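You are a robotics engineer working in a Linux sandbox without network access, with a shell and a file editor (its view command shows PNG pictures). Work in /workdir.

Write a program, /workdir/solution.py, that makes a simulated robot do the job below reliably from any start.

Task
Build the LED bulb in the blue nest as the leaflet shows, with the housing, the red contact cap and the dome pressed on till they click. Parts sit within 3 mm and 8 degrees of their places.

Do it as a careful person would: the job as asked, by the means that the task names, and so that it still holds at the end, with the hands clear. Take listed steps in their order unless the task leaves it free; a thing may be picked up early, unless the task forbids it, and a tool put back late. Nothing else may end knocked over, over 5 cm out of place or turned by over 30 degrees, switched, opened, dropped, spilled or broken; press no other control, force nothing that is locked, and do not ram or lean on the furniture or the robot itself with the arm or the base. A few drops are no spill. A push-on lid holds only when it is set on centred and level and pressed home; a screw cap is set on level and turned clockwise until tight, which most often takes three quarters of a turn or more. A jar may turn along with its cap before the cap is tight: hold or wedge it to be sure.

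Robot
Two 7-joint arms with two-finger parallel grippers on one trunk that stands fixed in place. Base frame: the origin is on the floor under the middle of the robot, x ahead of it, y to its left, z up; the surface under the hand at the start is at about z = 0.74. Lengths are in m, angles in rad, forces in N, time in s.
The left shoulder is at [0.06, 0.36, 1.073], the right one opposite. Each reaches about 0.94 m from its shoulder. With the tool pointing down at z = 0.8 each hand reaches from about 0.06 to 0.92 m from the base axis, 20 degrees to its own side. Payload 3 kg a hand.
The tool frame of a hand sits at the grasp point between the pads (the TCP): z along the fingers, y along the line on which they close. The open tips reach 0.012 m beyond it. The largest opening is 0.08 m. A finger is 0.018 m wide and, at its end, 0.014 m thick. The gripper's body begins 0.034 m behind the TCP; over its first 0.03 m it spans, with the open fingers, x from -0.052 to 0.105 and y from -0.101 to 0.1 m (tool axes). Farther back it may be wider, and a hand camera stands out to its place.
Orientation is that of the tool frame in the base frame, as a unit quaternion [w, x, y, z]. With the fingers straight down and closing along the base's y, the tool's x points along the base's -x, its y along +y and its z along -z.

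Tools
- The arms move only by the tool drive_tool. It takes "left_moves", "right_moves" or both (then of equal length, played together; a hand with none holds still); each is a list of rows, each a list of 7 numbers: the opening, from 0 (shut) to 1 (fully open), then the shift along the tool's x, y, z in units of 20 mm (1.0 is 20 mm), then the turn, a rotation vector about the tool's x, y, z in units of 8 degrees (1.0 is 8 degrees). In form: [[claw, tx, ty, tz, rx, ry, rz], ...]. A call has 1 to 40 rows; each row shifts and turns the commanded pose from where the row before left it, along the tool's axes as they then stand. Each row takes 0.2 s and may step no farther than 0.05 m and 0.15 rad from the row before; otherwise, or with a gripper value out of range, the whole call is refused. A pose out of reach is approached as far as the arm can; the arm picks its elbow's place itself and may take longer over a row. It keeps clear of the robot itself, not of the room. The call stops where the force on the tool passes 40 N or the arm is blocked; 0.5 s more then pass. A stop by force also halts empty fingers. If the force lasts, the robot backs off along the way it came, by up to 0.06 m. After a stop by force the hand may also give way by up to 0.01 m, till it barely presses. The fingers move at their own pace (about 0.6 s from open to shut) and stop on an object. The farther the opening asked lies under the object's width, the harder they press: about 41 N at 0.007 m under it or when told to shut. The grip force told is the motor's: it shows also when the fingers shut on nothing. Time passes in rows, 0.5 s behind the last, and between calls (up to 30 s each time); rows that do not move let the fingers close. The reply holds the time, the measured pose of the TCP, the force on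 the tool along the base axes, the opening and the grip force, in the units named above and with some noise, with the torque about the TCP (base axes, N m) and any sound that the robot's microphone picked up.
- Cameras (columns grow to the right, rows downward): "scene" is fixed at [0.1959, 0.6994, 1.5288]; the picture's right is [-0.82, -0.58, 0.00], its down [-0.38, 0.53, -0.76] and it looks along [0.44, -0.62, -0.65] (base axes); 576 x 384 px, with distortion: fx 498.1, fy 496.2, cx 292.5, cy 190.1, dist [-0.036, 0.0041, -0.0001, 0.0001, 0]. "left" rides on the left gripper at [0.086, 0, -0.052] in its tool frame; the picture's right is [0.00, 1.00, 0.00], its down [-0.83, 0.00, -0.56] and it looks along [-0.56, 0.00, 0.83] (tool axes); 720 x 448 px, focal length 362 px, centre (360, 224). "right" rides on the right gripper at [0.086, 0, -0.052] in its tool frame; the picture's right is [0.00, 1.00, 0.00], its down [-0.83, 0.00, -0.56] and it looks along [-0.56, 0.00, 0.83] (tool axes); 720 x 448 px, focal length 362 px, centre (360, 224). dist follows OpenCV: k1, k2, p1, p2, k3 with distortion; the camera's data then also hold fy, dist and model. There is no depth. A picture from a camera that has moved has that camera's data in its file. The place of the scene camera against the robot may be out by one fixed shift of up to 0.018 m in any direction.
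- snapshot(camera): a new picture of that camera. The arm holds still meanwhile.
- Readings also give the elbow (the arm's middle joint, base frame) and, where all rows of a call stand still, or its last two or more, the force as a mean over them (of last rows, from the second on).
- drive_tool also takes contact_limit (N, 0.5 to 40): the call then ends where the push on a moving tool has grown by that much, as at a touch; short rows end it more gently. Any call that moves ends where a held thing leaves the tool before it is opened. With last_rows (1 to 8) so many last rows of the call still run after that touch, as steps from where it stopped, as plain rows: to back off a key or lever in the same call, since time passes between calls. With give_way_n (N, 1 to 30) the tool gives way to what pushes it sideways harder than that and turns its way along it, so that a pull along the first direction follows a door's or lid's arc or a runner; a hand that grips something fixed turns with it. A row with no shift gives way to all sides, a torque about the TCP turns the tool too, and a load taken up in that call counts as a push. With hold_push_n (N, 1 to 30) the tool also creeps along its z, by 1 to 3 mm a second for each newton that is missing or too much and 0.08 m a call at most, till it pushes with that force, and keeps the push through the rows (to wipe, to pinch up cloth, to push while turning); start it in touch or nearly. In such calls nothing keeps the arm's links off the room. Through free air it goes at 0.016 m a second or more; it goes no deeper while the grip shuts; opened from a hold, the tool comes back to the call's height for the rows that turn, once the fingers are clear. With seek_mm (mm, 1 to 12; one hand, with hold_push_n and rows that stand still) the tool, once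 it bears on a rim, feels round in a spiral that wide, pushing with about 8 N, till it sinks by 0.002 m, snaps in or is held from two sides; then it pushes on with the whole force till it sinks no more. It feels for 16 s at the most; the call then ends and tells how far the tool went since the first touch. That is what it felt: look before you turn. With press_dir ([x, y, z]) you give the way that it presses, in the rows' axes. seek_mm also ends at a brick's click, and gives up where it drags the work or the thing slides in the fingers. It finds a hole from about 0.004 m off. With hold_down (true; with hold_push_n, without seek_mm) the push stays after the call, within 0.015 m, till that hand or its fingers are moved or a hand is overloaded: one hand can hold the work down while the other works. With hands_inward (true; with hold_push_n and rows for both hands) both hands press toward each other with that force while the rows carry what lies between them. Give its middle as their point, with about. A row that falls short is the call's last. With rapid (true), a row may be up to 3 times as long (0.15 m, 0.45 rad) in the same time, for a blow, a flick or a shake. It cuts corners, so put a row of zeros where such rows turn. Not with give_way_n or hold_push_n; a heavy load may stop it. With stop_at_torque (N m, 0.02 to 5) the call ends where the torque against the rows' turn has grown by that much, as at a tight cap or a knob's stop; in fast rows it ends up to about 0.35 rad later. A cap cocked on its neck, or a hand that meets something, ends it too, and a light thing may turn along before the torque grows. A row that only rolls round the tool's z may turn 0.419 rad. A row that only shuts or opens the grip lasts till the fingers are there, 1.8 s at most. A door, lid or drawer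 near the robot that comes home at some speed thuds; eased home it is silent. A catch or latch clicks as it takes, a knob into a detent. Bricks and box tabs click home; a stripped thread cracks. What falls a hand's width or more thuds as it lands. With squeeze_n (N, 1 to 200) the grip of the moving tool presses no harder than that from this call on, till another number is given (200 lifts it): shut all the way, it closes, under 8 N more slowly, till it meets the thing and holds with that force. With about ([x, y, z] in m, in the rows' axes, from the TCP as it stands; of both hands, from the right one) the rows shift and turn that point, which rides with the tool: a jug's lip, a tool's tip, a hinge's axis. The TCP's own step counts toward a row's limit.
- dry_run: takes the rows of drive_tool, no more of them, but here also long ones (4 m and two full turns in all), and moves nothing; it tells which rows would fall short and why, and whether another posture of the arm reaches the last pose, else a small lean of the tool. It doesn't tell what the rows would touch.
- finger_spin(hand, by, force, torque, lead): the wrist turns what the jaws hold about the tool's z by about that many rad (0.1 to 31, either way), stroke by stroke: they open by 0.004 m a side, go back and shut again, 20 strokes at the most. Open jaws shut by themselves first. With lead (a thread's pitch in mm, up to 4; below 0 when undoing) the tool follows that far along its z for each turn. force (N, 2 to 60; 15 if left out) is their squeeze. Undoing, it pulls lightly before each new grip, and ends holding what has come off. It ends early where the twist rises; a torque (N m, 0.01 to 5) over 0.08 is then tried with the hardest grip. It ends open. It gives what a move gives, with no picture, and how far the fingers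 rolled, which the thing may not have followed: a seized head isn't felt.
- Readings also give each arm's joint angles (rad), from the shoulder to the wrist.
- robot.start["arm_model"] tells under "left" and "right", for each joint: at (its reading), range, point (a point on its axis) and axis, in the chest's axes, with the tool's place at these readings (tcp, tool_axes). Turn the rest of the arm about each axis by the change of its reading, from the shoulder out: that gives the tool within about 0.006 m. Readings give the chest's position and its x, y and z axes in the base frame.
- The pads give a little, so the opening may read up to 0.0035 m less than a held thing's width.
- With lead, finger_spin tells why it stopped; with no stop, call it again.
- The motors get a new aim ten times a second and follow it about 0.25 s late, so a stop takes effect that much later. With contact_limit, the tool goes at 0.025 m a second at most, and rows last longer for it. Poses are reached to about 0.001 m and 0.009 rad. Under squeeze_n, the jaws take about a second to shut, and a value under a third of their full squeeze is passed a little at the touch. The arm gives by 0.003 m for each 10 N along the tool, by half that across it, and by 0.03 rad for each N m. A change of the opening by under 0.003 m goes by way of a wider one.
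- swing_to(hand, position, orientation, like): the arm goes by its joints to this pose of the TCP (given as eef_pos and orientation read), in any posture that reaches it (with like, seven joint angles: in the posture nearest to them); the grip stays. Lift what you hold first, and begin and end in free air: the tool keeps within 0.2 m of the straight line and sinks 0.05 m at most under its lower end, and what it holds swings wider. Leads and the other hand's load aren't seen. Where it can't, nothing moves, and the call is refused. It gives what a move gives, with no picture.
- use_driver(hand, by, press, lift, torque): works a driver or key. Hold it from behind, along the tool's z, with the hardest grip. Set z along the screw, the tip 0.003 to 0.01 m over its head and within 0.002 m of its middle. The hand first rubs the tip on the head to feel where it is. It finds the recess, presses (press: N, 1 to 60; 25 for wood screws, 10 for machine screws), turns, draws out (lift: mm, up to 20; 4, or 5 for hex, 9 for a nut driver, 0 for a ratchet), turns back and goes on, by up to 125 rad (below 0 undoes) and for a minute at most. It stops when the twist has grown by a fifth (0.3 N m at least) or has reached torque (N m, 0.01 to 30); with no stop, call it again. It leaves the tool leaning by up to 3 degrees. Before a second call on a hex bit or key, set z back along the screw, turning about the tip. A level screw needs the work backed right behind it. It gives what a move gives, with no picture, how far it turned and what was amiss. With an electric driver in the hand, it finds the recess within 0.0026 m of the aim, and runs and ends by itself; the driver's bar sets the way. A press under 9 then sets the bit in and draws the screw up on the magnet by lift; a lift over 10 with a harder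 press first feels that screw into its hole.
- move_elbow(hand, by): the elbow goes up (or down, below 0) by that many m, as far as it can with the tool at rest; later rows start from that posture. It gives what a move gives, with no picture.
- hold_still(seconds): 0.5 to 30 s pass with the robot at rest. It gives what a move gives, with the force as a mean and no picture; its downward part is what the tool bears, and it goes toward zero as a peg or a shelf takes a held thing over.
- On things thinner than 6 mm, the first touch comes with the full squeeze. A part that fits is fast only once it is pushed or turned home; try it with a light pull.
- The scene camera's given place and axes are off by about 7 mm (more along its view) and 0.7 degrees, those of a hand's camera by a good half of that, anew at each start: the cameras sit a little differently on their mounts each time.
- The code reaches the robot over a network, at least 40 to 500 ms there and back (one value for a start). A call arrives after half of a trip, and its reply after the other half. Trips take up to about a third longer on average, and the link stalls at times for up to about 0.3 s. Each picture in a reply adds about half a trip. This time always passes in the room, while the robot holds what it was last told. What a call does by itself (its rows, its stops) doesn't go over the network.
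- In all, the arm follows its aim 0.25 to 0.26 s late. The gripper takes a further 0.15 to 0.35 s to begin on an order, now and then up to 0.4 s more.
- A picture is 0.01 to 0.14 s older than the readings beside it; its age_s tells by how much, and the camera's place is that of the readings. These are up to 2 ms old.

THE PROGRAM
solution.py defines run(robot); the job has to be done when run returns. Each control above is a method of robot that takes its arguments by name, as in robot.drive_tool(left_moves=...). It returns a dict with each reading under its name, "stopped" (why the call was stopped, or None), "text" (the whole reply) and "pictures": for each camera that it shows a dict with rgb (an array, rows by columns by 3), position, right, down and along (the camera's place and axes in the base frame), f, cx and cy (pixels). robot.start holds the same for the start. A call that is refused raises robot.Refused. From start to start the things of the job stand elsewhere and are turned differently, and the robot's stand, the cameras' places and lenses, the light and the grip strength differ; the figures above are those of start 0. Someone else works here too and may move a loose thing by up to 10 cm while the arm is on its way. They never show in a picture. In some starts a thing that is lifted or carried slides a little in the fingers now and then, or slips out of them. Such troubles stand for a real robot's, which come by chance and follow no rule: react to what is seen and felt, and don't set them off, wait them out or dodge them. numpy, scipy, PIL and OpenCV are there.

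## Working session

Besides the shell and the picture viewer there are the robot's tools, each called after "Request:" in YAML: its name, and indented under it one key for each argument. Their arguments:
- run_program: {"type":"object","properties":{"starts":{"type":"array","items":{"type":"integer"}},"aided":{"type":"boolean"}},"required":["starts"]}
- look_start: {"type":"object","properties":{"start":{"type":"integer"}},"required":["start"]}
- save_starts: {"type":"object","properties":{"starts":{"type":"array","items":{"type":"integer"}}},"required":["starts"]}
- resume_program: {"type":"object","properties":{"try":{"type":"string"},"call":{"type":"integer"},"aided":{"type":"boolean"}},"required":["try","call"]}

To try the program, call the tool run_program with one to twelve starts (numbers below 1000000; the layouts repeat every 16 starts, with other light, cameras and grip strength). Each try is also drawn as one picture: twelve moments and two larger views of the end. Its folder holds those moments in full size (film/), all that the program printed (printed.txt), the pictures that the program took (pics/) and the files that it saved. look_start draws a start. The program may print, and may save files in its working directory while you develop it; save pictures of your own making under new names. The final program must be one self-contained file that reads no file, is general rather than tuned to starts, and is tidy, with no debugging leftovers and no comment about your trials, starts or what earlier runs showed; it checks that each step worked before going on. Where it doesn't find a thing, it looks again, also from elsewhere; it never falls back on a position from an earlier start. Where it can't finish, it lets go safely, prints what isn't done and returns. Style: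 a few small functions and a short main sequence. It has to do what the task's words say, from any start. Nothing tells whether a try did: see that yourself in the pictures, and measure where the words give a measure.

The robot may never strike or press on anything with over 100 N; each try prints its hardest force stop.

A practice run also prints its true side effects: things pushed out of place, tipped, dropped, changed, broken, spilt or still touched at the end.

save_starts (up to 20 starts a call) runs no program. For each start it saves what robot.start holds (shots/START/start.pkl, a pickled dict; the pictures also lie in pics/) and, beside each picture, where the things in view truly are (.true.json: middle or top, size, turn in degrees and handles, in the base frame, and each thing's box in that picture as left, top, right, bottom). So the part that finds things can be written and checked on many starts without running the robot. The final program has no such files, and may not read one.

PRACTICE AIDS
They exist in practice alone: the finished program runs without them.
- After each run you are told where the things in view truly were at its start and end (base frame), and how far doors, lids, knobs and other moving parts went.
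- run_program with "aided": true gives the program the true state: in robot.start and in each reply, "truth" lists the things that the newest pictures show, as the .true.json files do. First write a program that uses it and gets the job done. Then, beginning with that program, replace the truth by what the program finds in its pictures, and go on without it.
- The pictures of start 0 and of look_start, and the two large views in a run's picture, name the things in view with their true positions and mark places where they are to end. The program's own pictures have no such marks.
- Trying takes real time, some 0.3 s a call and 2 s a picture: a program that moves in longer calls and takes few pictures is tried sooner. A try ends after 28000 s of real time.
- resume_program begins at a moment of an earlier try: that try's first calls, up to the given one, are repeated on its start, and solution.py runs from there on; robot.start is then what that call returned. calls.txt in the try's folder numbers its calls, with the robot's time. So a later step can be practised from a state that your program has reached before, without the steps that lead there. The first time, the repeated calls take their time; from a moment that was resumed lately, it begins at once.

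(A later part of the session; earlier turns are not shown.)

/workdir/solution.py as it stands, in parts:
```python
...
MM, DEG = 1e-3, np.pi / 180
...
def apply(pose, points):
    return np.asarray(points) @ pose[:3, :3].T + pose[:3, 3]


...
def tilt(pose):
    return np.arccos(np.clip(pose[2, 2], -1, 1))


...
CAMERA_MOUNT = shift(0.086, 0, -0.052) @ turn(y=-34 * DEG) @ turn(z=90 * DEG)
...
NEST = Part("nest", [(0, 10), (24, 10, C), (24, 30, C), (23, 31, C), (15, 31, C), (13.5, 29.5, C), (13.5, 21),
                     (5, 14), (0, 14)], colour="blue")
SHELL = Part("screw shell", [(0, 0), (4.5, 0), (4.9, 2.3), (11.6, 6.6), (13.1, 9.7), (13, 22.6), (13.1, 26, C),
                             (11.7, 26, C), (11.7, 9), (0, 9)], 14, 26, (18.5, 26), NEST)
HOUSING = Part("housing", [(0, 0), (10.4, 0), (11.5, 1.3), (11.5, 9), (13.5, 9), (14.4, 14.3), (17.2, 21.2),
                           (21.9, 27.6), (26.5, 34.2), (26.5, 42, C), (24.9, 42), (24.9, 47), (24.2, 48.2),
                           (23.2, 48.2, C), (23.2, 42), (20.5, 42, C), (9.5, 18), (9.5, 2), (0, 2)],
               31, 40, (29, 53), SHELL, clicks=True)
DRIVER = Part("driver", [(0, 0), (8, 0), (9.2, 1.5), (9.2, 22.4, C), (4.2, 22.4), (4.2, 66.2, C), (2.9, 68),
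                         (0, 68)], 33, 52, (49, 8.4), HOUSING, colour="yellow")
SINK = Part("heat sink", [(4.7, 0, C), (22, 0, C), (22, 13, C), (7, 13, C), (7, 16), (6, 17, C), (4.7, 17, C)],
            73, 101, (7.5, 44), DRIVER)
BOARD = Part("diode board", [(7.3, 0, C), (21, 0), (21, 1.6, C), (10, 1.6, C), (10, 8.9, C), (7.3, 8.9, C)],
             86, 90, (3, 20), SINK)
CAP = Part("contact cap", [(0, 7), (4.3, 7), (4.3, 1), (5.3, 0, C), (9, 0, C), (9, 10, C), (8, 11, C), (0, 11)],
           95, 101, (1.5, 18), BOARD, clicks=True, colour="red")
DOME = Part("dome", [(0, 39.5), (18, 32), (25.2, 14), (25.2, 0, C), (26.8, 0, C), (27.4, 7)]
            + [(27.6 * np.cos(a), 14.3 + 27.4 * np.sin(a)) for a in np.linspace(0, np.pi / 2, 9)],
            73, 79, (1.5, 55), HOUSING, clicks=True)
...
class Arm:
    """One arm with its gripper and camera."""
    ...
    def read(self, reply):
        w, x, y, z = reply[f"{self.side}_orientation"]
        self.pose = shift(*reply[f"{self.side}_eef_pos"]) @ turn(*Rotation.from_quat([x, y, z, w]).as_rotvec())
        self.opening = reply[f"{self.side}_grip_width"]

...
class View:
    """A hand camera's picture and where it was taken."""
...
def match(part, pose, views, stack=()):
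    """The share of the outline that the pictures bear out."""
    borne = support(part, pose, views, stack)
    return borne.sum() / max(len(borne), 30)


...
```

```bash
cd /workdir && ls dev tmp runs && cat dev/log.py dev/collect.py dev/off.py dev/t3.py
```

```text
dev:
ba.py
ba2.py
ba3.py
ba4.py
collect.py
lib0.py
log.py
meas.py
off.py
prof.py
prof2.py
t1.py
t2.py
t3.py

runs:
002_start1
003_start1
004_start2
005_start2
007_start2
008_start0
008_start1
008_start3
008_start4
009_start0
009_start1
009_start10
009_start12
009_start14
009_start15
009_start3
009_start4
009_start5
009_start7
009_start8
009_start9
010_start1
011_start0
011_start10
011_start12
011_start14
011_start15
011_start17
011_start3
011_start5
011_start8
011_start9
012_start19
012_start20
012_start21
012_start24
012_start26
012_start7

tmp:
a.png
b.png
c0.png
c1.png
cal2.pkl
mount2.pkl
mounts.pkl
scene0.png
scene1.png
scene_010_start1.pkl
scene_011_start0.pkl
scene_011_start12.pkl
scene_011_start14.pkl
scene_011_start15.pkl
scene_011_start17.pkl
scene_011_start9.pkl
scene_012_start19.pkl
scene_012_start20.pkl


import pickle, time
np.set_printoptions(precision=2, suppress=True, linewidth=200)
LOG=[]; TAG=['']
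def look(self):
    self.read(self.robot.hold_still(seconds=0.5))
    reply = self.robot.snapshot(camera=self.side)
    LOG.append(dict(tag=TAG[0],side=self.side,pose=self.pose,opening=self.opening,mount=self.mount,pic=reply['pictures'][self.side],truth=reply.get('truth')))
    return View(self, reply["pictures"][self.side])
Arm.look=look
def run(robot):
    try: collect(robot)
    finally: pickle.dump(LOG,open('views.pkl','wb'))
def collect(robot):
    arms=[Arm(robot,'right'),Arm(robot,'left')]
    park=lambda A: shift(0.42,0.40*A.sign,1.02)@DOWN
    arms[1].follow((park(arms[1]),.049))
    views=[]; TAG[0]='survey'
    for A in arms:
        for x,y in SURVEY:
            A.follow((viewing((x,y*A.sign,1.10),0,-20*DEG,0),.049)); views.append(A.look())
        if A.sign<0: A.follow((park(A),.049))
    nest=find_nest(views)
    T={}
    for l in LOG:
        for t in l['truth']: T[t['name']]=t
    for A in arms[::-1]:
        TAG[0]='nest'; own=[v for v in views if v.arm is A]; c=nest[:3,3]+[0,0,.02]
        A.follow((shift(c[0]-.03,c[1],.93)@DOWN,.049))
        for yaw,pitch,d in ((45,-10,.17),(0,15,.2),(-55,0,.16)):
            ok=A.follow((viewing(c,yaw*DEG*A.sign,pitch*DEG,d),.049)); own.append(A.look()); ok or print('short')
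        n=calibrate(A,own,nest); print(A.side,n[:3,3]*1000,(inv(CAMERA_MOUNT)@A.mount)[:3,3]*1000,rotation_vector(CAMERA_MOUNT,A.mount)/DEG,np.array([match(NEST,n,[w]) for w in own]))
        k=0
        for name,t in sorted(T.items(),key=lambda t:t[1]['centre'][1]*A.sign):
            c=np.array(t['centre'])
            if 'holder' in name or name=='leaflet' or c[1]*A.sign<0: continue
            if t['tilt']==0: continue
            TAG[0]=name; k+=1
            for yaw in ((-40,40) if k%2 else (40,-40)):
                A.follow((viewing(c,yaw*DEG,0,.18),.049)); A.look()
        A.follow((shift(*A.pose[:2,3],.95)@DOWN,.049),(park(A),.049))
"""offline helpers"""
import pickle,glob,sys,time,types,json
src=''.join(open(f).read() for f in sorted(glob.glob('/workdir/src/[a-z]_*.py')))
exec(compile(src,'src','exec'),globals())
np.set_printoptions(precision=2, suppress=True, linewidth=200)
class FakeArm:
    def __init__(s,side): s.side=side; s.sign=1 if side=='left' else -1; s.mount=CAMERA_MOUNT
def load(f,calibrated=False):
    arms={s:FakeArm(s) for s in ('left','right')}; V=[]
    for l in pickle.load(open(f,'rb')):
        if isinstance(l,tuple):
            P=np.eye(4); P[:3,:3]=l[4]; P[:3,3]=l[3]; l=dict(tag=l[0],side=l[2],pose=P,opening=.08,pic=l[5],truth=None,mount=CAMERA_MOUNT)
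        A=arms[l['side']]; A.pose=l.get('after',l['pose']); A.opening=l['opening']
        v=View(A,l['pic']); v.tag=l['tag']; v.truth=l['truth']; v.rgb=l['pic']['rgb']; V.append(v)
        if calibrated: A.mount=l['mount']
    return arms,V
def overlay(v,part,pose,stack=(),size=300,half=None):
    pts,px,n=v.outline(part,inv(v.camera)@pose,stack)
    c=v.pixels(apply(pose,UP*part.height/2)); half=half or max(20,1.35*max(part.radius,part.height/2)*v.focal/norm(pose[:3,3]-v.camera[:3,3]))
    z=size/2/half; M=np.array([[-z,0,size/2+z*c[0]],[0,-z,size/2+z*c[1]]])
    t=cv2.warpAffine(v.rgb[:,:,::-1].copy(),M,(size,size),flags=cv2.INTER_CUBIC)
    if len(px):
        o,w=v.nearest_edges(px,n,1.5); s=w*np.exp(-(o/1.2)**4)
        for p,k in zip(px@M[:,:2].T+M[:,2],s): cv2.circle(t,(int(p[0]*16),int(p[1]*16)),14,(255,0,255) if k>.5 else (0,0,255),-1,cv2.LINE_AA,4)
    return t
def sheet(tiles,cols,f='tmp/a.png'):
    tiles=list(tiles); tiles+= [tiles[0]*0]*(-len(tiles)%cols)
    cv2.imwrite(f,np.vstack([np.hstack(tiles[i:i+cols]) for i in range(0,len(tiles),cols)]))
DEBUG=True
NAMES={'screw shell':SHELL,'lamp housing':HOUSING,'driver':DRIVER,'heat sink':SINK,'diode board':BOARD,'contact cap':CAP,'opal dome':DOME}
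from off import *
M=pickle.load(open('tmp/mounts.pkl','rb'))
class R:
    start=pickle.load(open('shots/1/start.pkl','rb'))
    def dry_run(s,**k): assert len(list(k.values())[0])<=40; return {'text':'every row is in reach'}
for f in sorted({k[0] for k in M}):
 arms,V=load(f); T={t['name']:t for v in V[:8] for t in v.truth}
 for side,A in arms.items(): A.mount,nest=M[f,side]
 b=Bench(R()); b.built[NEST]=nest; b.survey_views=lambda o:V[:8]; t=time.time(); b.survey(); print(f,round(time.time()-t))
 pickle.dump((b.fixtures,{p.name:q for p,q in b.loose.items()},nest),open('tmp/scene_%s.pkl'%f.split('/')[1],'wb'))
 for n,p in NAMES.items():
    if p not in b.loose: print('  MISSING',n); continue
    q=b.loose[p]; t=time.time()
    try:
        g=plan_grasp(b,p,q); h=inv(g.tool)@q
        s=f'cost {g.cost:.1f} {g.arm.side} yaw {np.arctan2(-g.tool[0,1],g.tool[1,1])/DEG:.0f} skew {np.arctan2(h[0,2],-h[2,2])/DEG:.0f} gap {(g.opening-p.width)*500:.0f} direct {g.over_nest is not None} {time.time()-t:.1f}s'
    except Trouble as e: s=str(e)
    print('  ',n,(apply(q,p.middle)-T[n]['centre'])*1000,round(tilt(q)/DEG),T[n]['tilt'],round(match(p,q,V[:8]),2),s)
    b.built[p]=nest@shift(z=p.seat); del b.loose[p]
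```

```bash
cd /workdir && ls runs/007_start2 runs/007_start2/pics | head -40; head -50 runs/007_start2/calls.txt; du -sh runs; df -h /workdir | tail -1; nproc; free -g
```

```text
runs/007_start2:
calls.txt
close.pkl
film.png
printed.txt
solution.py
1 1.6 s drive_tool
2 3.2 s drive_tool
3 4.5 s drive_tool
4 6.3 s drive_tool
5 9.3 s drive_tool
6 11.9 s drive_tool
7 13.1 s drive_tool
8 14.4 s drive_tool
9 15.4 s drive_tool
10 17.2 s drive_tool
11 17.3 s snapshot
12 18.8 s drive_tool
13 21.8 s drive_tool
14 23.0 s drive_tool
15 24.1 s drive_tool
16 25.1 s drive_tool
17 26.1 s drive_tool
18 26.3 s snapshot
19 26.5 s snapshot
20 32.6 s drive_tool
21 38.5 s drive_tool
22 39.8 s drive_tool
23 41.1 s drive_tool
24 42.9 s drive_tool
25 43.0 s snapshot
26 43.2 s snapshot
27 45.2 s drive_tool
28 46.9 s drive_tool
29 48.2 s drive_tool
30 49.4 s drive_tool
31 51.2 s drive_tool
32 51.3 s snapshot
33 53.3 s drive_tool
34 56.2 s drive_tool
35 58.0 s drive_tool
36 59.1 s drive_tool
37 60.1 s drive_tool
38 61.2 s drive_tool
39 61.3 s snapshot
40 61.5 s snapshot
41 65.4 s drive_tool
42 66.6 s drive_tool
43 67.8 s drive_tool
44 69.1 s drive_tool
45 70.3 s drive_tool
46 71.6 s drive_tool
47 72.8 s drive_tool
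48 74.1 s drive_tool
49 75.3 s drive_tool
50 76.5 s drive_tool
449M	runs
/dev/vda        252G  1.9G   80G   3% /
2
               total        used        free      shared  buff/cache   available
Mem:               3           0           3           0           0           3
Swap:              0           0           0ls: cannot access 'runs/007_start2/pics': No such file or directory
```

```bash
cd /workdir && cat > dev/log.py <<'EOF'


# ---- development log
import pickle, time, traceback
np.set_printoptions(precision=1, suppress=True, linewidth=200)
VIEWS, STATES, LINES, STACK, TRUTH, COUNT = [], [], [], [], {}, [0, 0.0]
TRUE_NAME = {SHELL: 'screw shell', HOUSING: 'lamp housing', DRIVER: 'driver', SINK: 'heat sink', BOARD: 'diode board', CAP: 'contact cap', DOME: 'opal dome'}
BENCH = []
def say(*a):
    LINES.append(f'{COUNT[0]:4d} {COUNT[1]:6.1f} ' + ' ' * len(STACK) + ' '.join(str(x) for x in a))
def off_truth(part, pose):
    t = TRUTH.get(TRUE_NAME.get(part))
    s = f'{part.name} at {apply(pose, part.middle) * 1e3} tilt {tilt(pose) / DEG:.1f}'
    return s + (f' ERR {(apply(pose, part.middle) - t["centre"]) * 1e3} true tilt {t["tilt"]} age {COUNT[0] - t["call"]}' if t else '')
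class Spy:
    def __init__(s, robot): s.r, s.start, s.Refused = robot, robot.start, robot.Refused
    def __getattr__(s, name):
        def call(**k):
            reply = getattr(s.r, name)(**k)
            COUNT[0] += 1; COUNT[1] = reply.get('clock', COUNT[1])
            if name == 'snapshot':
                for t in reply.get('truth') or []: TRUTH[t['name']] = dict(t, call=COUNT[0])
                s.last = reply
            elif name == 'dry_run':
                if 'every row' not in reply['text']: say('.dry', reply['text'][:200].replace('\n', ' '))
            elif name != 'hold_still':
                side = 'left' if 'left_moves' in k or k.get('hand') == 'left' else 'right'
                rows = k.get(side + '_moves', [])
                heard = [l for l in reply['text'].splitlines() if l.startswith('heard')]
                say('.' + name[:5], side[0], len(rows), {a: b for a, b in k.items() if 'moves' not in a} or '', np.array(reply[side + '_eef_pos']) * 1e3,
                    'F', np.array(reply[side + '_force']), 'w', round(reply[side + '_grip_width'] * 1e3, 1), reply['stopped'] or '', *heard)
            return reply
        return call
def dev_look(self):
    self.read(self.robot.hold_still(seconds=0.5))
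    reply = self.robot.snapshot(camera=self.side)
    pic = dict(reply['pictures'][self.side]); view = View(self, pic)
    pic['rgb'] = cv2.imencode('.png', pic['rgb'])[1]
    VIEWS.append(dict(tag='/'.join(STACK), call=COUNT[0], side=self.side, pose=self.pose, opening=self.opening, mount=self.mount, pic=pic, truth=reply.get('truth'),
                      load=self.load and self.load.name, held=self.held))
    say('.view', len(VIEWS) - 1)
    return view
Arm.look = dev_look
def state():
    b = BENCH[0]
    return dict(call=COUNT[0], fixtures=b.fixtures.astype(np.float32), loose={p.name: q for p, q in b.loose.items()}, built={p.name: q for p, q in b.built.items()},
                arms=[dict(mount=a.mount, aim=a.aim, claw=a.claw, load=a.load and a.load.name, held=a.held) for a in b.arms])
def traced(name, after=None, owner=None):
    inner = getattr(owner, name) if owner else globals()[name]
    def outer(*a, **k):
        if not BENCH and isinstance(a[0], Bench): BENCH.append(a[0])
        parts = [x.name for x in a if isinstance(x, Part)]
        if name in ('fit', 'survey'): STATES.append(state())
        say(name, *parts); STACK.append(name + ''.join(':' + p for p in parts)); t = time.process_time()
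        try:
            r = inner(*a, **k)
            if after: after(r, *a)
            if time.process_time() - t > 5: say(f'cpu {time.process_time() - t:.0f}')
            return r
        except Trouble as e:
            if not getattr(e, 'told', 0): say('TROUBLE', e)
            e.told = 1
            raise
        finally: STACK.pop()
    setattr(owner, name, outer) if owner else globals().__setitem__(name, outer)
def tell_grasp(g, b, part, q):
    h = inv(g.tool) @ q
    say(f'cost {g.cost:.1f} {g.arm.side} yaw {np.arctan2(-g.tool[0,1],g.tool[1,1])/DEG:.0f} skew {np.arctan2(h[0,2],-h[2,2])/DEG:.0f} roll {g.tool[2,1]/DEG:.0f} gap {(g.opening-part.width)*500:.0f} direct {g.over_nest is not None}')
def tell_held(arm):
    say('held', arm.held[:3, 3] * 1e3, 'axis', arm.held[:2, 2] / DEG, off_truth(arm.load, arm.pose @ arm.held))
def tell_stack(r, b, *a):
    for p, q in b.built.items(): say('built', off_truth(p, q))
traced('survey', lambda r, b, *a: [say(off_truth(p, q)) for p, q in b.loose.items()], Bench)
traced('calibrate', lambda r, b, *a: say('nest', b.built[NEST][:3, 3] * 1e3, *[(inv(CAMERA_MOUNT) @ a.mount)[:3, 3] * 1e3 for a in b.arms]), Bench)
traced('confirmed', lambda r, part, q, views: say(off_truth(part, q), 'match', [round(float(match(part, q, [v])), 2) for v in views]))
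traced('plan_grasp', tell_grasp)
traced('pick', lambda arm, *a: tell_held(arm))
traced('check_hold', lambda r, arm: tell_held(arm))
traced('check_stack', tell_stack)
for name in ('examine', 'set_down', 'insert', 'fit'): traced(name)
plain_run = run
def run(robot):
    try: (globals().get('dev_run') or plain_run)(Spy(robot))
    except Exception:
        say(traceback.format_exc()); print(traceback.format_exc()[-700:])
    finally:
        open('log.txt', 'w').write('\n'.join(LINES) + '\n')
        pickle.dump(VIEWS, open('views.pkl', 'wb')); pickle.dump(STATES, open('states.pkl', 'wb'))
EOF
python - <<'EOF'
import re
s=open('dev/off.py').read()
s=s.replace("        A=arms[l['side']]; A.pose","        if l['pic']['rgb'].ndim<3: l['pic']['rgb']=cv2.imdecode(l['pic']['rgb'],1)\n        A=arms[l['side']]; A.pose")
s=s.replace("v.rgb=l['pic']['rgb']; V.append(v)","v.rgb=l['pic']['rgb']; v.log=l; V.append(v)")
open('dev/off.py','w').write(s)
EOF
cat > build.sh <<'EOF'
#!/bin/bash
cd /workdir
if [ "$1" = final ]; then cat src/[a-z]_*.py > solution.py; else cat src/[a-z]_*.py dev/log.py $@ > solution.py; fi
python -c "import solution" && wc -l solution.py
EOF
chmod +x build.sh && ./build.sh
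```

```text
1067 solution.py
```

Request:
run_program:
  starts: [2]
  aided: true

```text
start 2: the program ran to its end; ended at 415 s after 224 calls; force stops 0; side effects: none; picture: runs/013_start2/film.png
truly, at the start (base frame, m): screw shell middle [0.688, 0.236, 0.753], turned -139.0 degrees; driver middle [0.472, 0.38, 0.774], turned 139.0 degrees; heat sink middle [0.703, -0.139, 0.748], turned 21.0 degrees; diode board middle [0.59, -0.11, 0.759], turned -90.0 degrees; lamp housing middle [0.393, 0.193, 0.764], turned 173.0 degrees; contact cap middle [0.763, -0.245, 0.745], turned 95.0 degrees; opal dome middle [0.481, -0.134, 0.761], turned 64.0 degrees; pegged parts holder middle [0.59, -0.14, 0.75], turned -90.0 degrees; drilled parts holder middle [0.59, 0.31, 0.749], turned -90.0 degrees; leaflet middle [0.871, 0.143, 0.873], turned -75.0 degrees
truly, at the end (base frame, m): driver middle [0.59, 0.1, 0.807], turned 112.0 degrees; heat sink middle [0.59, 0.1, 0.822], turned 49.0 degrees; diode board middle [0.59, 0.1, 0.831], turned -76.0 degrees; lamp housing middle [0.59, 0.1, 0.795], turned 175.0 degrees; drilled parts holder middle [0.59, 0.31, 0.749], turned -90.0 degrees; pegged parts holder middle [0.59, -0.14, 0.75], turned -90.0 degrees
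Trying again: the left hand does not get through.
```

```bash
cd /workdir; cut -c1-220 runs/013_start2/log.txt | grep -v '\.view' | head -230
```

```text
   0    0.0 survey
   1    2.3  .drive r 8  [ 420.1 -400.9 1020.5] F [-0.2 -0.7  0. ] w 79.8 
   2    3.9  .drive l 5  [ 521.8  361.2 1020.1] F [ 0.7 -0.2  0. ] w 79.8 
   5    7.8  .drive l 8  [ 763.9  361.3 1020. ] F [ 0.3  0.7 -0.9] w 79.8 
   8   10.8  .drive l 8  [ 762.8  250.2 1022.1] F [-0.7 -0.8  0.1] w 79.8 
   8   10.8  TROUBLE the left hand does not get through
   8   10.8 survey
   9   14.1  .drive l 9  [ 493.1  390.2 1021.8] F [ 0.9 -1.1 -0.3] w 79.8 
  12   17.8  .drive l 7  [ 734.5  391.7 1022.1] F [-0.6 -0.1  0.3] w 79.8 
  15   22.2  .drive l 8  [ 732.9  151.6 1021.9] F [-0.6  0.1 -0.2] w 79.8 
  18   26.6  .drive l 7  [ 491.6  149.3 1022.8] F [-0.2 -0.5  0.4] w 79.8 
  21   30.3  .drive l 8  [ 420.2  398.6 1018.2] F [0.1 0.6 0.3] w 79.8 
  22   31.9  .drive r 5  [ 493.6 -390.8 1020.7] F [ 0.  -0.3  0.2] w 79.8 
  25   35.6  .drive r 7  [ 734.7 -389.3 1021.3] F [ 0.3  0.8 -0.4] w 79.8 
  28   39.2  .drive r 7  [ 731.1 -148.3 1024.4] F [0.9 0.6 0.5] w 79.8 
  31   42.9  .drive r 7  [ 493.1 -149.4 1020.3] F [-0.5  0.1 -0.1] w 79.8 
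  33   44.0  calibrate
  34   48.3   .drive r 13  [510.8 133.8 855.2] F [-0.4  0.  -0.9] w 79.8 
  37   52.0   .drive r 8  [527.7  45.3 856.8] F [-0.3  0.3 -0.7] w 79.8 
  40   55.7   .drive r 8  [611.9  17.9 855.6] F [ 0.  -0.5 -0.2] w 79.8 
  43   65.6   .drive r 13  [ 419.  -398.9 1023. ] F [-0.4 -0.4  0.7] w 79.8 
  44   68.6   .drive l 11  [521.1  41.  853.1] F [ 0.2 -0.4  0.1] w 79.8 
  47   72.3   .drive l 8  [518.5 133.6 858. ] F [ 0.3  0.5 -0.3] w 79.8 
  50   76.0   .drive l 8  [591.8 182.2 855. ] F [-0.3  0.2  0.4] w 79.8 
  52   77.2   nest [590.2 100.  740.5] [ 2.3  1.5 -7.4] [0.8 2.2 1.5]
  52   77.2   cpu 15
  52   77.2  screw shell at [688.2 235.3 754. ] tilt 0.7 ERR [ 0.2 -0.7  1. ] true tilt 0 age 0
  52   77.2  housing at [393.  193.  764.2] tilt 0.7 ERR [-0.  -0.   0.2] true tilt 0 age 0
  52   77.2  driver at [472.7 380.4 774.3] tilt 0.1 ERR [0.7 0.4 0.3] true tilt 0 age 0
  52   77.2  heat sink at [ 703.6 -139.2  749.1] tilt 0.2 ERR [ 0.6 -0.2  1.1] true tilt 0 age 0
  52   77.2  contact cap at [ 762.9 -245.4  746.2] tilt 2.0 ERR [-0.1 -0.4  1.2] true tilt 0 age 0
  52   77.2  dome at [ 481.4 -134.8  761.4] tilt 4.7 ERR [ 0.4 -0.8  0.4] true tilt 0 age 0
  52   77.2  diode board at [ 590.2 -110.4  760.1] tilt 0.2 ERR [ 0.2 -0.4  1.1] true tilt 0 age 0
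  52   77.2  cpu 46
  52   77.2 fit screw shell
  52   77.2  pick screw shell
  52   77.2   examine screw shell
  53  109.0    .drive l 5  [668.  223.6 832. ] F [-0.6 -0.1  0.3] w 79.8 
  55  110.2    confirmed screw shell
  55  110.2     screw shell at [688.8 236.  753. ] tilt 0.0 ERR [0.8 0.  0. ] true tilt 0 age 0 match [0.96]
  55  110.2   plan_grasp screw shell
  56  110.2    cost 0.0 left yaw -11 skew 0 roll 0 gap 8 direct True
  57  116.0   .drive l 9  [688.7 236.4 799.9] F [-0.2  0.7  0.1] w 42.0 
  59  117.2   confirmed screw shell
  59  117.2    screw shell at [688.1 235.5 753.9] tilt 0.2 ERR [ 0.1 -0.5  0.9] true tilt 0 age 0 match [0.96, 0.94]
  60  120.1   .drive l 6 {'contact_limit': 4} [688.4 236.1 778.3] F [-0.2 -0.9 -0.4] w 42.0 
  61  121.7   .drive l 4 {'contact_limit': 4} [687.7 236.  771.4] F [ 0.5  0.  -0.2] w 42.0 
  62  122.8   .drive l 1  [687.9 235.9 771.5] F [ 0.6 -0.9  0.1] w 25.2 
  62  122.8   held [-0.2  0.  30.6] axis [-0.2 -0. ] screw shell at [688.1 235.9 753.9] tilt 0.2 ERR [ 0.1 -0.1  0.9] true tilt 0 age 3
  62  122.8  insert
  63  125.8   .drive l 11  [591.2 100.8 809.3] F [-0.6  0.2 -0.5] w 25.2 
  63  125.8   check_hold
  65  127.0    held [-0.3  0.1 30.5] axis [-0.3 -0. ] screw shell at [591.7 100.5 792.1] tilt 0.2 ERR [-0.3 -0.5  1.1] true tilt 1 age 0
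  66  129.0   .drive l 4 {'contact_limit': 5} [589.5  99.2 797.2] F [-0.8  0.7  0.1] w 25.2 
  67  129.9   .drive l 1 {'contact_limit': 5} [589.6  99.3 797.5] F [-0.4  0.3 -0.1] w 25.2 
  68  130.7   .drive l 1 {'contact_limit': 5} [589.9 100.2 796.2] F [ 0.9  0.4 -0.8] w 25.2 
  69  134.3   .drive l 17 {'contact_limit': 6} [590.1 100.1 785.2] F [-0.7 -0.7  0.8] w 25.2 stopped in row 15 (left hand): the force on the tool changed by as much as was asked; the commanded pose now lies on the row's 
  70  135.9   .drive l 1  [590.2 100.1 785.2] F [-0.3  0.9 -0.2] w 34.4 
  71  137.1   .drive l 3  [589.5 101.7 798. ] F [-0.5 -1.4  0.2] w 34.4 
  71  137.1  check_stack screw shell
  72  139.2   .drive l 7  [588.7 102.5 861.9] F [-0.2  0.2  0.1] w 34.4 
  75  143.7   .drive l 12  [586.3  98.3 861.3] F [-0.3  0.   0.7] w 34.4 
  77  144.9   built nest at [590.2 100.  756. ] tilt 0.0
  77  144.9   built screw shell at [590.4 100.  768.3] tilt 0.5 ERR [ 0.4 -0.   1.3] true tilt 0 age 0
  77  144.9  cpu 5
  77  144.9 fit housing
  77  144.9  pick housing
  77  144.9   examine housing
  78  148.2    .drive l 7  [389.1 193.3 844.3] F [-0.1 -1.   0.4] w 34.4 
  80  149.3    confirmed housing
  80  149.3     housing at [393.7 193.2 764.1] tilt 0.0 ERR [0.7 0.2 0.1] true tilt 0 age 0 match [0.87]
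  80  149.3   plan_grasp housing
  81  149.3    cost 0.0 left yaw -27 skew -0 roll 0 gap 8 direct True
  82  155.6   .drive l 8  [393.  192.7 812. ] F [-0.8 -0.7  0.3] w 69.5 
  84  156.7   confirmed housing
  84  156.7    housing at [393.7 192.9 764.1] tilt 0.0 ERR [ 0.7 -0.1  0.1] true tilt 0 age 0 match [0.8, 0.83]
  85  161.3   .drive l 7 {'contact_limit': 4} [393.9 192.4 787.1] F [-1.2 -0.6 -0.8] w 69.5 
  86  162.8   .drive l 4 {'contact_limit': 4} [392.7 192.9 781.9] F [ 0.5 -0.7 -0.9] w 69.5 
  87  164.5   .drive l 1  [393.4 192.4 781.7] F [0.9 1.3 2.1] w 52.2 
  87  164.5   held [ 0.2 -0.3 41.7] axis [-0.3  0.4] housing at [393.4 192.4 764.1] tilt 0.0 ERR [ 0.4 -0.6  0.1] true tilt 0 age 3
  87  164.5   cpu 6
  87  164.5  insert
  88  167.9   .drive l 14  [592.1 100.7 827.9] F [-0.3  0.7  0.4] w 52.2 
  88  167.9   check_hold
  90  169.1    held [-0.1 -0.2 41.4] axis [-0.4  0.4] housing at [592.3 100.5 811. ] tilt 0.3 ERR [ 0.3 -0.5  1. ] true tilt 1 age 0
  91  171.2   .drive l 2 {'contact_limit': 5} [590.6  99.8 823.4] F [-0.4  0.7 -1. ] w 52.2 
  92  175.1   .drive l 17 {'contact_limit': 6} [589.7  99.4 813.1] F [-1.1 -0.6  0.3] w 52.2 stopped in row 16 (left hand): the force on the tool changed by as much as was asked; the commanded pose now lies on the row's 
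  93  176.3   .drive l 1  [589.5 100.4 813.1] F [-0.9  0.1  0. ] w 61.3 
  94  177.9   .drive l 5  [589.7  98.9 836.7] F [-0.3 -0.5  0.4] w 61.3 
  94  177.9  check_stack housing
  95  180.2   .drive l 8  [588.1 103.3 901.3] F [-0.6  1.   0.5] w 61.3 
  98  184.7   .drive l 12  [586.8  98.8 900.8] F [ 0.4 -0.4 -0.3] w 61.3 
 100  186.1   built nest at [590.2 100.  756. ] tilt 0.0
 100  186.1   built screw shell at [590.4 100.  768.3] tilt 0.5 ERR [ 0.4 -0.   1.3] true tilt 0 age 0
 100  186.1   built housing at [590.  100.  796.2] tilt 0.8 ERR [0.  0.  1.2] true tilt 0 age 0
 100  186.1  cpu 8
 100  186.1 fit driver
 100  186.1  pick driver
 100  186.1   examine driver
 101  190.2    .drive l 9  [473.1 377.4 856.6] F [ 0.  -0.6  0.8] w 61.3 
 103  191.3    confirmed driver
 103  191.3     driver at [472.8 380.9 774. ] tilt 0.0 ERR [0.8 0.9 0. ] true tilt 0 age 0 match [0.84]
 103  191.3   plan_grasp driver
 104  191.3    cost 0.0 left yaw 2 skew -0 roll -0 gap 8 direct True
 105  197.5   .drive l 8  [472.8 381.8 832.2] F [-0.1  0.8  0.2] w 24.1 
 107  198.6   confirmed driver
 107  198.6    driver at [472.8 380.6 774. ] tilt 0.0 ERR [0.8 0.6 0. ] true tilt 0 age 0 match [0.8, 0.77]
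 108  202.1   .drive l 7 {'contact_limit': 4} [471.4 381.5 805.7] F [ 0.3 -0.4  0. ] w 24.1 
 109  203.4   .drive l 3 {'contact_limit': 4} [472.3 380.6 800.7] F [-0.9 -0.9 -0.2] w 24.1 
 110  204.6   .drive l 1  [472.3 380.7 800.6] F [-0.3 -0.5  0.3] w 7.7 
 110  204.6   held [-0.3 -0.1 60.6] axis [-0.2  0.1] driver at [472.8 380.7 774. ] tilt 0.0 ERR [0.8 0.7 0. ] true tilt 0 age 3
 110  204.6  insert
 111  210.1   .drive l 20  [588.7 101.7 888. ] F [ 0.4 -0.3 -0.8] w 7.7 
 111  210.1   check_hold
 113  211.2    held [-0.8 -0.1 60.3] axis [-1.   0.1] driver at [589.9 101.1 861.6] tilt 0.8 ERR [ 0.9  0.1 -0.4] true tilt 0 age 0
 114  214.2   .drive l 9 {'contact_limit': 5} [587.5 100.8 852.9] F [ 0.3 -0.6  0.6] w 7.7 
 115  215.1   .drive l 1 {'contact_limit': 5} [588.3 100.4 853.4] F [ 0.1 -0.7  0.9] w 7.7 
 116  220.7   .drive l 24 {'contact_limit': 6} [588.8  99.8 833.6] F [0.5 0.4 0. ] w 7.7 stopped in row 24 (left hand): the force on the tool changed by as much as was asked; the commanded pose now lies on the row's line
 117  222.1   .drive l 1  [588.3 100.3 833.3] F [-0.1 -0.7  0. ] w 17.0 
 118  223.8   .drive l 5  [588.3 100.6 857.1] F [-0.4  0.7 -0.6] w 17.0 
 118  223.8  check_stack driver
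 119  226.0   .drive l 8  [589.2 102.9 922.6] F [ 0.  -0.8  0. ] w 17.0 
 122  230.5   .drive l 12  [586.2  99.2 922.2] F [ 0.1  0.1 -0.5] w 17.0 
 124  231.7   built nest at [590.2 100.  756. ] tilt 0.0
 124  231.7   built screw shell at [590.4 100.  768.3] tilt 0.5 ERR [ 0.4 -0.   1.3] true tilt 0 age 0
 124  231.7   built housing at [590.2  99.6 796.1] tilt 0.4 ERR [ 0.2 -0.4  1.1] true tilt 0 age 0
 124  231.7   built driver at [590.1  99.3 808.4] tilt 0.7 ERR [0.1 0.3 1.4] true tilt 0 age 0
 124  231.7  cpu 6
 124  231.7 fit heat sink
 124  231.7  pick heat sink
 124  231.7   examine heat sink
 125  236.2    .drive l 10  [ 418.8  398.5 1019.6] F [-0.1  0.1  0.3] w 17.0 
 126  239.2    .drive r 11  [ 700.1 -138.1  829. ] F [ 0.1  0.7 -0.1] w 79.8 
 128  240.3    confirmed heat sink
 128  240.3     heat sink at [ 704.1 -139.3  748.5] tilt 0.0 ERR [ 1.1 -0.3  0.5] true tilt 0 age 0 match [0.92]
 128  240.3   plan_grasp heat sink
 129  240.3    cost 2.0 right yaw 13 skew -0 roll -0 gap 8 direct True
 130  245.6   .drive r 7  [ 704.2 -138.9  791.3] F [-0.6  0.3  0.4] w 59.8 
 132  246.7   confirmed heat sink
 132  246.7    heat sink at [ 703.9 -138.9  748.5] tilt 0.0 ERR [0.9 0.1 0.5] true tilt 0 age 0 match [0.85, 0.9]
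 133  250.6   .drive r 7 {'contact_limit': 4} [ 703.9 -138.9  765.6] F [-0.1  0.7 -0.5] w 59.8 
 134  252.1   .drive r 4 {'contact_limit': 4} [ 703.5 -139.   759.9] F [ 1.1 -0.2  0.4] w 59.8 
 135  253.8   .drive r 1  [ 703.4 -138.7  759.9] F [-0.3  0.1 -0.7] w 42.4 
 135  253.8   held [-0.4 -0.1 19.9] axis [-0.   0.3] heat sink at [ 703.8 -138.5  748.5] tilt 0.0 ERR [0.8 0.5 0.5] true tilt 0 age 3
 135  253.8  insert
 136  258.5   .drive r 20  [589.4  99.7 870.5] F [-0.4  0.1 -0.4] w 42.4 
 136  258.5   check_hold
 138  259.6    held [-0.5 -0.  19.8] axis [-0.1  0.3] heat sink at [589.7  99.8 859.1] tilt 0.2 ERR [0.7 0.8 0.1] true tilt 0 age 0
 139  261.3   .drive r 2 {'contact_limit': 5} [589.9  98.1 863.6] F [ 0.   0.2 -0.5] w 42.4 
 140  262.2   .drive r 1 {'contact_limit': 5} [589.3  99.  863.7] F [-0.8  0.1 -1.2] w 42.4 
 141  269.4   .drive r 32 {'contact_limit': 6} [589.6  99.3 833.3] F [0.5 0.4 0.2] w 42.4 stopped in row 32 (right hand): the force on the tool changed by as much as was asked; the commanded pose now lies on the row's li
 142  270.7   .drive r 1  [588.8  98.8 833.1] F [-0.3  0.   0.1] w 51.6 
 143  271.9   .drive r 3  [588.7  98.5 846.8] F [-0.3 -0.3  0.1] w 51.6 
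 143  271.9  check_stack heat sink
 144  274.2   .drive r 8  [587.2 100.1 911.5] F [0.1 0.2 0.1] w 51.6 
 147  278.7   .drive r 12  [589.6  96.2 911.6] F [-0.7 -0.8  0.1] w 51.6 
 149  279.9   built nest at [590.2 100.  756. ] tilt 0.0
 149  279.9   built screw shell at [590.4 100.  768.3] tilt 0.5 ERR [ 0.4 -0.   1.3] true tilt 0 age 0
 149  279.9   built housing at [590.2 100.2 796.1] tilt 0.7 ERR [0.2 0.2 1.1] true tilt 0 age 0
 149  279.9   built driver at [590.1  99.3 808.4] tilt 0.7 ERR [ 0.1 -0.7  1.4] true tilt 0 age 0
 149  279.9   built heat sink at [590.   99.8 822.6] tilt 0.8 ERR [-0.  -0.2  0.6] true tilt 0 age 0
 149  279.9  cpu 7
 149  279.9 fit diode board
 149  279.9  pick diode board
 149  279.9   examine diode board
 150  285.4    .drive r 15  [ 586.4 -109.2  841.1] F [-0.4  0.2 -0.7] w 51.6 
 152  286.6    confirmed diode board
 152  286.6     diode board at [ 590.3 -110.3  759.5] tilt 0.0 ERR [ 0.3 -0.3  0.5] true tilt 0 age 0 match [0.86]
 152  286.6   plan_grasp diode board
 153  286.6    cost 2.0 right yaw 27 skew 0 roll 0 gap 8 direct True
 154  291.6   .drive r 8  [ 589.5 -110.2  801.3] F [-0.8  0.7 -0.7] w 35.5 
 156  292.8   confirmed diode board
 156  292.8    diode board at [ 590.5 -110.   759.5] tilt 0.0 ERR [ 0.5 -0.   0.5] true tilt 0 age 0 match [0.82, 0.89]
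 157  296.5   .drive r 7 {'contact_limit': 4} [ 589.9 -110.2  776.3] F [-0.8  0.   0.6] w 35.5 
 158  297.9   .drive r 4 {'contact_limit': 4} [ 591.2 -109.8  769.3] F [ 0.   0.1 -0.7] w 35.5 
 159  299.4   .drive r 1  [ 591.1 -109.   769.7] F [ 0.   0.4 -0.5] w 18.9 
 159  299.4   held [ 1.  -0.  14.7] axis [-0.1  0.2] diode board at [ 590.2 -109.4  759.5] tilt 0.0 ERR [0.2 0.6 0.5] true tilt 0 age 3
 159  299.4  insert
 160  303.7   .drive r 18  [591.1 100.5 864.4] F [-0.1  0.1  0. ] w 18.9 
 160  303.7   check_hold
 162  304.9    held [ 0.9 -0.  14.5] axis [-0.1  0.2] diode board at [590.6  99.7 854.2] tilt 0.1 ERR [0.6 0.7 0.2] true tilt 0 age 0
 163  307.1   .drive r 5 {'contact_limit': 5} [590.3  99.9 847. ] F [ 0.6 -0.7  0.3] w 18.9 
 164  308.0   .drive r 1 {'contact_limit': 5} [590.3  99.9 847.1] F [ 0.9 -0.9  0.5] w 18.9 
 165  308.8   .drive r 1 {'contact_limit': 5} [591.3 101.  846.6] F [ 0.  -0.2 -0.2] w 18.9 
 166  312.1   .drive r 12 {'contact_limit': 6} [591.4 101.3 840.7] F [ 0.3 -0.8  0.3] w 18.9 stopped in row 12 (right hand): the force on the tool changed by as much as was asked; the commanded pose now lies on the row's
 167  313.2   .drive r 1  [590.3 100.7 840.8] F [0.4 1.2 0. ] w 28.0 
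 168  314.4   .drive r 3  [590.6 100.3 852.2] F [-0.3  0.1  0.4] w 28.0 
 168  314.4  check_stack diode board
 169  316.7   .drive r 8  [585.8 100.  915.2] F [-0.3 -0.3  0.4] w 28.0 
 172  321.2   .drive r 12  [590.4  95.8 915.8] F [-0.2 -0.6 -0.9] w 28.0 
 174  322.4   built nest at [590.2 100.  756. ] tilt 0.0
 174  322.4   built screw shell at [590.4 100.  768.3] tilt 0.5 ERR [ 0.4 -0.   1.3] true tilt 0 age 0
 174  322.4   built housing at [590.4 100.2 796. ] tilt 1.2 ERR [0.4 0.2 1. ] true tilt 0 age 0
 174  322.4   built driver at [590.1  99.3 808.4] tilt 0.7 ERR [0.1 0.3 1.4] true tilt 0 age 0
 174  322.4   built heat sink at [590.   99.8 822.6] tilt 0.8 ERR [-0.  -0.2  0.6] true tilt 0 age 0
 174  322.4   built diode board at [590.3  99.7 831.2] tilt 0.4 ERR [ 0.3 -0.3  0.2] true tilt 0 age 0
 174  322.4  cpu 6
 174  322.4 fit contact cap
 174  322.4  pick contact cap
 174  322.4   examine contact cap
 175  328.7    .drive r 19  [ 759.1 -245.   827.8] F [-0.2 -0.8  0.6] w 28.0 
 177  329.8    confirmed contact cap
 177  329.8     contact cap at [ 762.8 -245.5  745.5] tilt 0.0 ERR [-0.2 -0.5  0.5] true tilt 0 age 0 match [0.97]
 177  329.8   plan_grasp contact cap
 178  329.8    cost 2.0 right yaw 4 skew -0 roll -0 gap 8 direct True
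 179  333.5   .drive r 7  [ 761.7 -245.5  783.6] F [0.3 0.6 0.3] w 34.2 
 181  334.6   confirmed contact cap
 181  334.6    contact cap at [ 762.2 -245.1  746.8] tilt 0.2 ERR [-0.8 -0.1  1.8] true tilt 0 age 0 match [0.98, 0.97]
 182  338.0   .drive r 6 {'contact_limit': 4} [ 762.6 -245.3  760.3] F [-0.4 -1.2  0.5] w 34.2 
 183  339.2   .drive r 3 {'contact_limit': 4} [ 762.3 -245.3  754.5] F [-0.2 -0.4 -0.6] w 34.2 
 184  340.5   .drive r 1  [ 762.2 -245.2  754.6] F [0.4 0.  0.3] w 17.0 
 184  340.5   held [ 0.   0.  13.3] axis [ 0. -0.] contact cap at [ 762.2 -245.2  746.8] tilt 0.2 ERR [-0.8 -0.2  1.8] true tilt 0 age 3
 184  340.5  insert
 185  346.0   .drive r 24  [592.5 100.  862.2] F [-0.6 -0.8  0. ] w 17.0 
 185  346.0   check_hold
 187  347.1    held [ 0.1  0.  13.4] axis [ 0. -0.] contact cap at [592.4  99.7 853.8] tilt 0.1 ERR [-0.6 -0.3  0.8] true tilt 0 age 0
 188  348.7   .drive r 2 {'contact_limit': 5} [589.7 100.  857.1] F [ 0.1  0.6 -0.3] w 17.0 
 189  349.5   .drive r 1 {'contact_limit': 5} [589.8 100.  857.3] F [-1.  -0.5  0.6] w 17.0 
 190  350.4   .drive r 1 {'contact_limit': 5} [590.7  99.1 857.5] F [0.7 0.7 0.8] w 17.0 
 191  353.4   .drive r 14 {'contact_limit': 6} [590.2 100.4 849.9] F [ 0.4 -0.3  0.7] w 17.0 stopped in row 12 (right hand): the force on the tool changed by as much as was asked; the commanded pose now lies on the row's
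 192  354.7   .drive r 1  [590.2 100.4 849.8] F [ 0.  -0.1  0.3] w 26.2 
 193  355.9   .drive r 3  [589.8 100.4 864.2] F [0.3 0.3 0.3] w 26.2 
 193  355.9  check_stack contact cap
 194  358.0   .drive r 7  [586.6 100.2 927.1] F [ 0.1 -0.3 -0.8] w 26.2 
 197  362.5   .drive r 12  [589.3  96.1 927.5] F [ 0.5 -0.2  0.5] w 26.2 
 199  363.6   built nest at [590.2 100.  756. ] tilt 0.0
 199  363.6   built screw shell at [590.4 100.  768.3] tilt 0.5 ERR [ 0.4 -0.   1.3] true tilt 0 age 0
 199  363.6   built housing at [590.3 100.2 796. ] tilt 1.1 ERR [0.3 0.2 1. ] true tilt 0 age 0
 199  363.6   built driver at [590.1  99.3 808.4] tilt 0.7 ERR [ 0.1 -0.7  1.4] true tilt 0 age 0
 199  363.6   built heat sink at [590.   99.8 822.6] tilt 0.8 ERR [-0.  -0.2  0.6] true tilt 0 age 0
```

View /workdir/runs/013_start2/film.png

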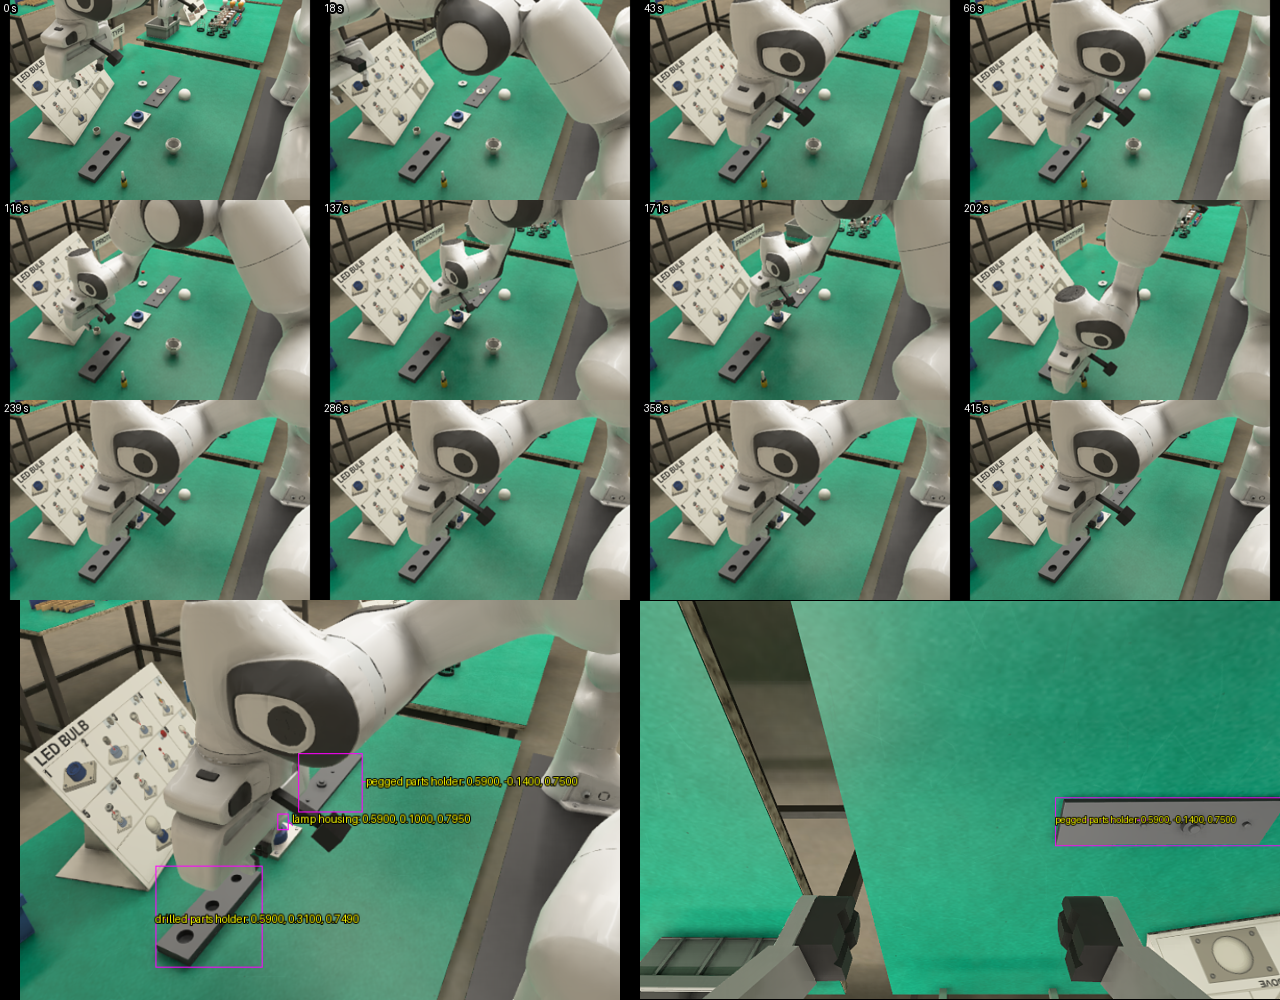

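```bash
cd /workdir && cut -c1-260 runs/013_start2/log.txt | grep -v '\.view' | tail -42; ls runs/013_start2 runs/013_start2/film; tail -3 runs/013_start2/calls.txt; grep -m2 'stopped' runs/013_start2/log.txt
```

```text
 199  363.6   built housing at [590.3 100.2 796. ] tilt 1.1 ERR [0.3 0.2 1. ] true tilt 0 age 0
 199  363.6   built driver at [590.1  99.3 808.4] tilt 0.7 ERR [ 0.1 -0.7  1.4] true tilt 0 age 0
 199  363.6   built heat sink at [590.   99.8 822.6] tilt 0.8 ERR [-0.  -0.2  0.6] true tilt 0 age 0
 199  363.6   built diode board at [590.3  99.7 831.2] tilt 0.4 ERR [ 0.3 -0.3  0.2] true tilt 0 age 0
 199  363.6   built contact cap at [589.8 100.4 842.1] tilt 0.6 ERR [-0.2  0.4  1.1] true tilt 0 age 0
 199  363.6 fit dome
 199  363.6  pick dome
 199  363.6   examine dome
 200  369.2    .drive r 16  [ 477.9 -134.8  842.2] F [-0.7  0.5  0.6] w 26.2 
 202  370.4    confirmed dome
 202  370.4     dome at [ 482.  -134.2  760.9] tilt 0.0 ERR [ 1.  -0.2 -0.1] true tilt 0 age 0 match [1.0]
 202  370.4   plan_grasp dome
 203  370.4    cost 2.0 right yaw 34 skew 0 roll 0 gap 8 direct True
 204  375.8   .drive r 8  [ 482.  -133.9  804.8] F [-0.6  0.3 -0.9] w 70.7 
 206  377.0   confirmed dome
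 206  377.0    dome at [ 481.6 -133.9  760.9] tilt 0.0 ERR [ 0.6  0.1 -0.1] true tilt 0 age 0 match [0.85, 0.99]
 207  381.3   .drive r 12 {'contact_limit': 4} [ 482.4 -134.8  760. ] F [ 0.   0.3 -0.4] w 70.7 
 208  382.8   .drive r 4 {'contact_limit': 4} [ 481.8 -133.6  754.1] F [-0.9 -0.2 -0.2] w 70.7 
 209  384.6   .drive r 1  [ 481.9 -133.5  754.7] F [ 0.  0. -1.] w 53.8 
 209  384.6   held [ 0.5 -0.  14.7] axis [0. 0.] dome at [ 481.5 -133.7  760.9] tilt 0.0 ERR [ 0.5  0.3 -0.1] true tilt 0 age 3
 209  384.6  insert
 210  389.7   .drive r 21  [591.5 101.8 868.7] F [-0.4 -0.6 -0.5] w 53.8 
 210  389.7   check_hold
 212  390.8    held [ 0.4  0.1 14.3] axis [-0.6  0. ] dome at [591.5 101.7 874.8] tilt 0.6 ERR [ 0.5  0.7 -0.2] true tilt 0 age 0
 213  393.8   .drive r 9 {'contact_limit': 5} [591.4 100.1 834.7] F [0.  0.1 0.6] w 53.8 
 214  394.7   .drive r 1 {'contact_limit': 5} [590.5  99.8 835.9] F [-0.4  0.4 -0.8] w 53.8 
 215  398.1   .drive r 14 {'contact_limit': 6} [590.6 100.4 828. ] F [ 0.9 -0.1  1.7] w 53.8 stopped in row 14 (right hand): the force on the tool changed by as much as was asked; the commanded pose now lies on the row's line, as far along as the tool got hear
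 216  399.3   .drive r 1  [590.3  99.2 827.9] F [-0.1 -1.  -0.2] w 62.9 
 217  401.8   .drive r 9  [590.1  99.  872.1] F [ 0.9 -0.1 -0.4] w 62.9 
 217  401.8  check_stack dome
 218  403.9   .drive r 7  [586.5 100.2 935.4] F [-0.2  0.2 -0.6] w 62.9 
 221  408.4   .drive r 12  [590.1  96.1 935.5] F [ 0.9 -0.1  0.1] w 62.9 
 223  409.6   built nest at [590.2 100.  756. ] tilt 0.0
 223  409.6   built screw shell at [590.4 100.  768.3] tilt 0.5 ERR [ 0.4 -0.   1.3] true tilt 0 age 0
 223  409.6   built housing at [590.6 100.3 796. ] tilt 1.1 ERR [0.6 0.3 1. ] true tilt 0 age 0
 223  409.6   built driver at [590.1  99.3 808.4] tilt 0.7 ERR [ 0.1 -0.7  1.4] true tilt 0 age 0
 223  409.6   built heat sink at [590.   99.8 822.6] tilt 0.8 ERR [-0.  -0.2  0.6] true tilt 0 age 0
 223  409.6   built diode board at [590.3  99.7 831.2] tilt 0.4 ERR [ 0.3 -0.3  0.2] true tilt 0 age 0
 223  409.6   built contact cap at [589.8 100.4 842.1] tilt 0.6 ERR [-0.2  0.4  1.1] true tilt 0 age 0
 223  409.6   built dome at [590.4 100.3 834.5] tilt 0.3 ERR [0.4 0.3 0.5] true tilt 0 age 0
 223  409.6  cpu 5
 224  414.8 .drive r 14  [ 415.  -401.2 1020. ] F [ 0.3  0.  -0.2] w 62.9 
runs/013_start2:
calls.txt
film
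film.png
log.txt
pics
printed.txt
solution.py
states.pkl
views.pkl

runs/013_start2/film:
00_0s.png
01_18s.png
02_43s.png
03_66s.png
04_116s.png
05_137s.png
06_171s.png
07_202s.png
08_239s.png
09_286s.png
10_358s.png
11_415s.png
222 409.6 s hold_still
223 409.7 s snapshot
224 414.8 s drive_tool
  69  134.3   .drive l 17 {'contact_limit': 6} [590.1 100.1 785.2] F [-0.7 -0.7  0.8] w 25.2 stopped in row 15 (left hand): the force on the tool changed by as much as was asked; the commanded pose now lies on the row's line, as far along as the tool got
  92  175.1   .drive l 17 {'contact_limit': 6} [589.7  99.4 813.1] F [-1.1 -0.6  0.3] w 52.2 stopped in row 16 (left hand): the force on the tool changed by as much as was asked; the commanded pose now lies on the row's line, as far along as the tool got heard: snap
```

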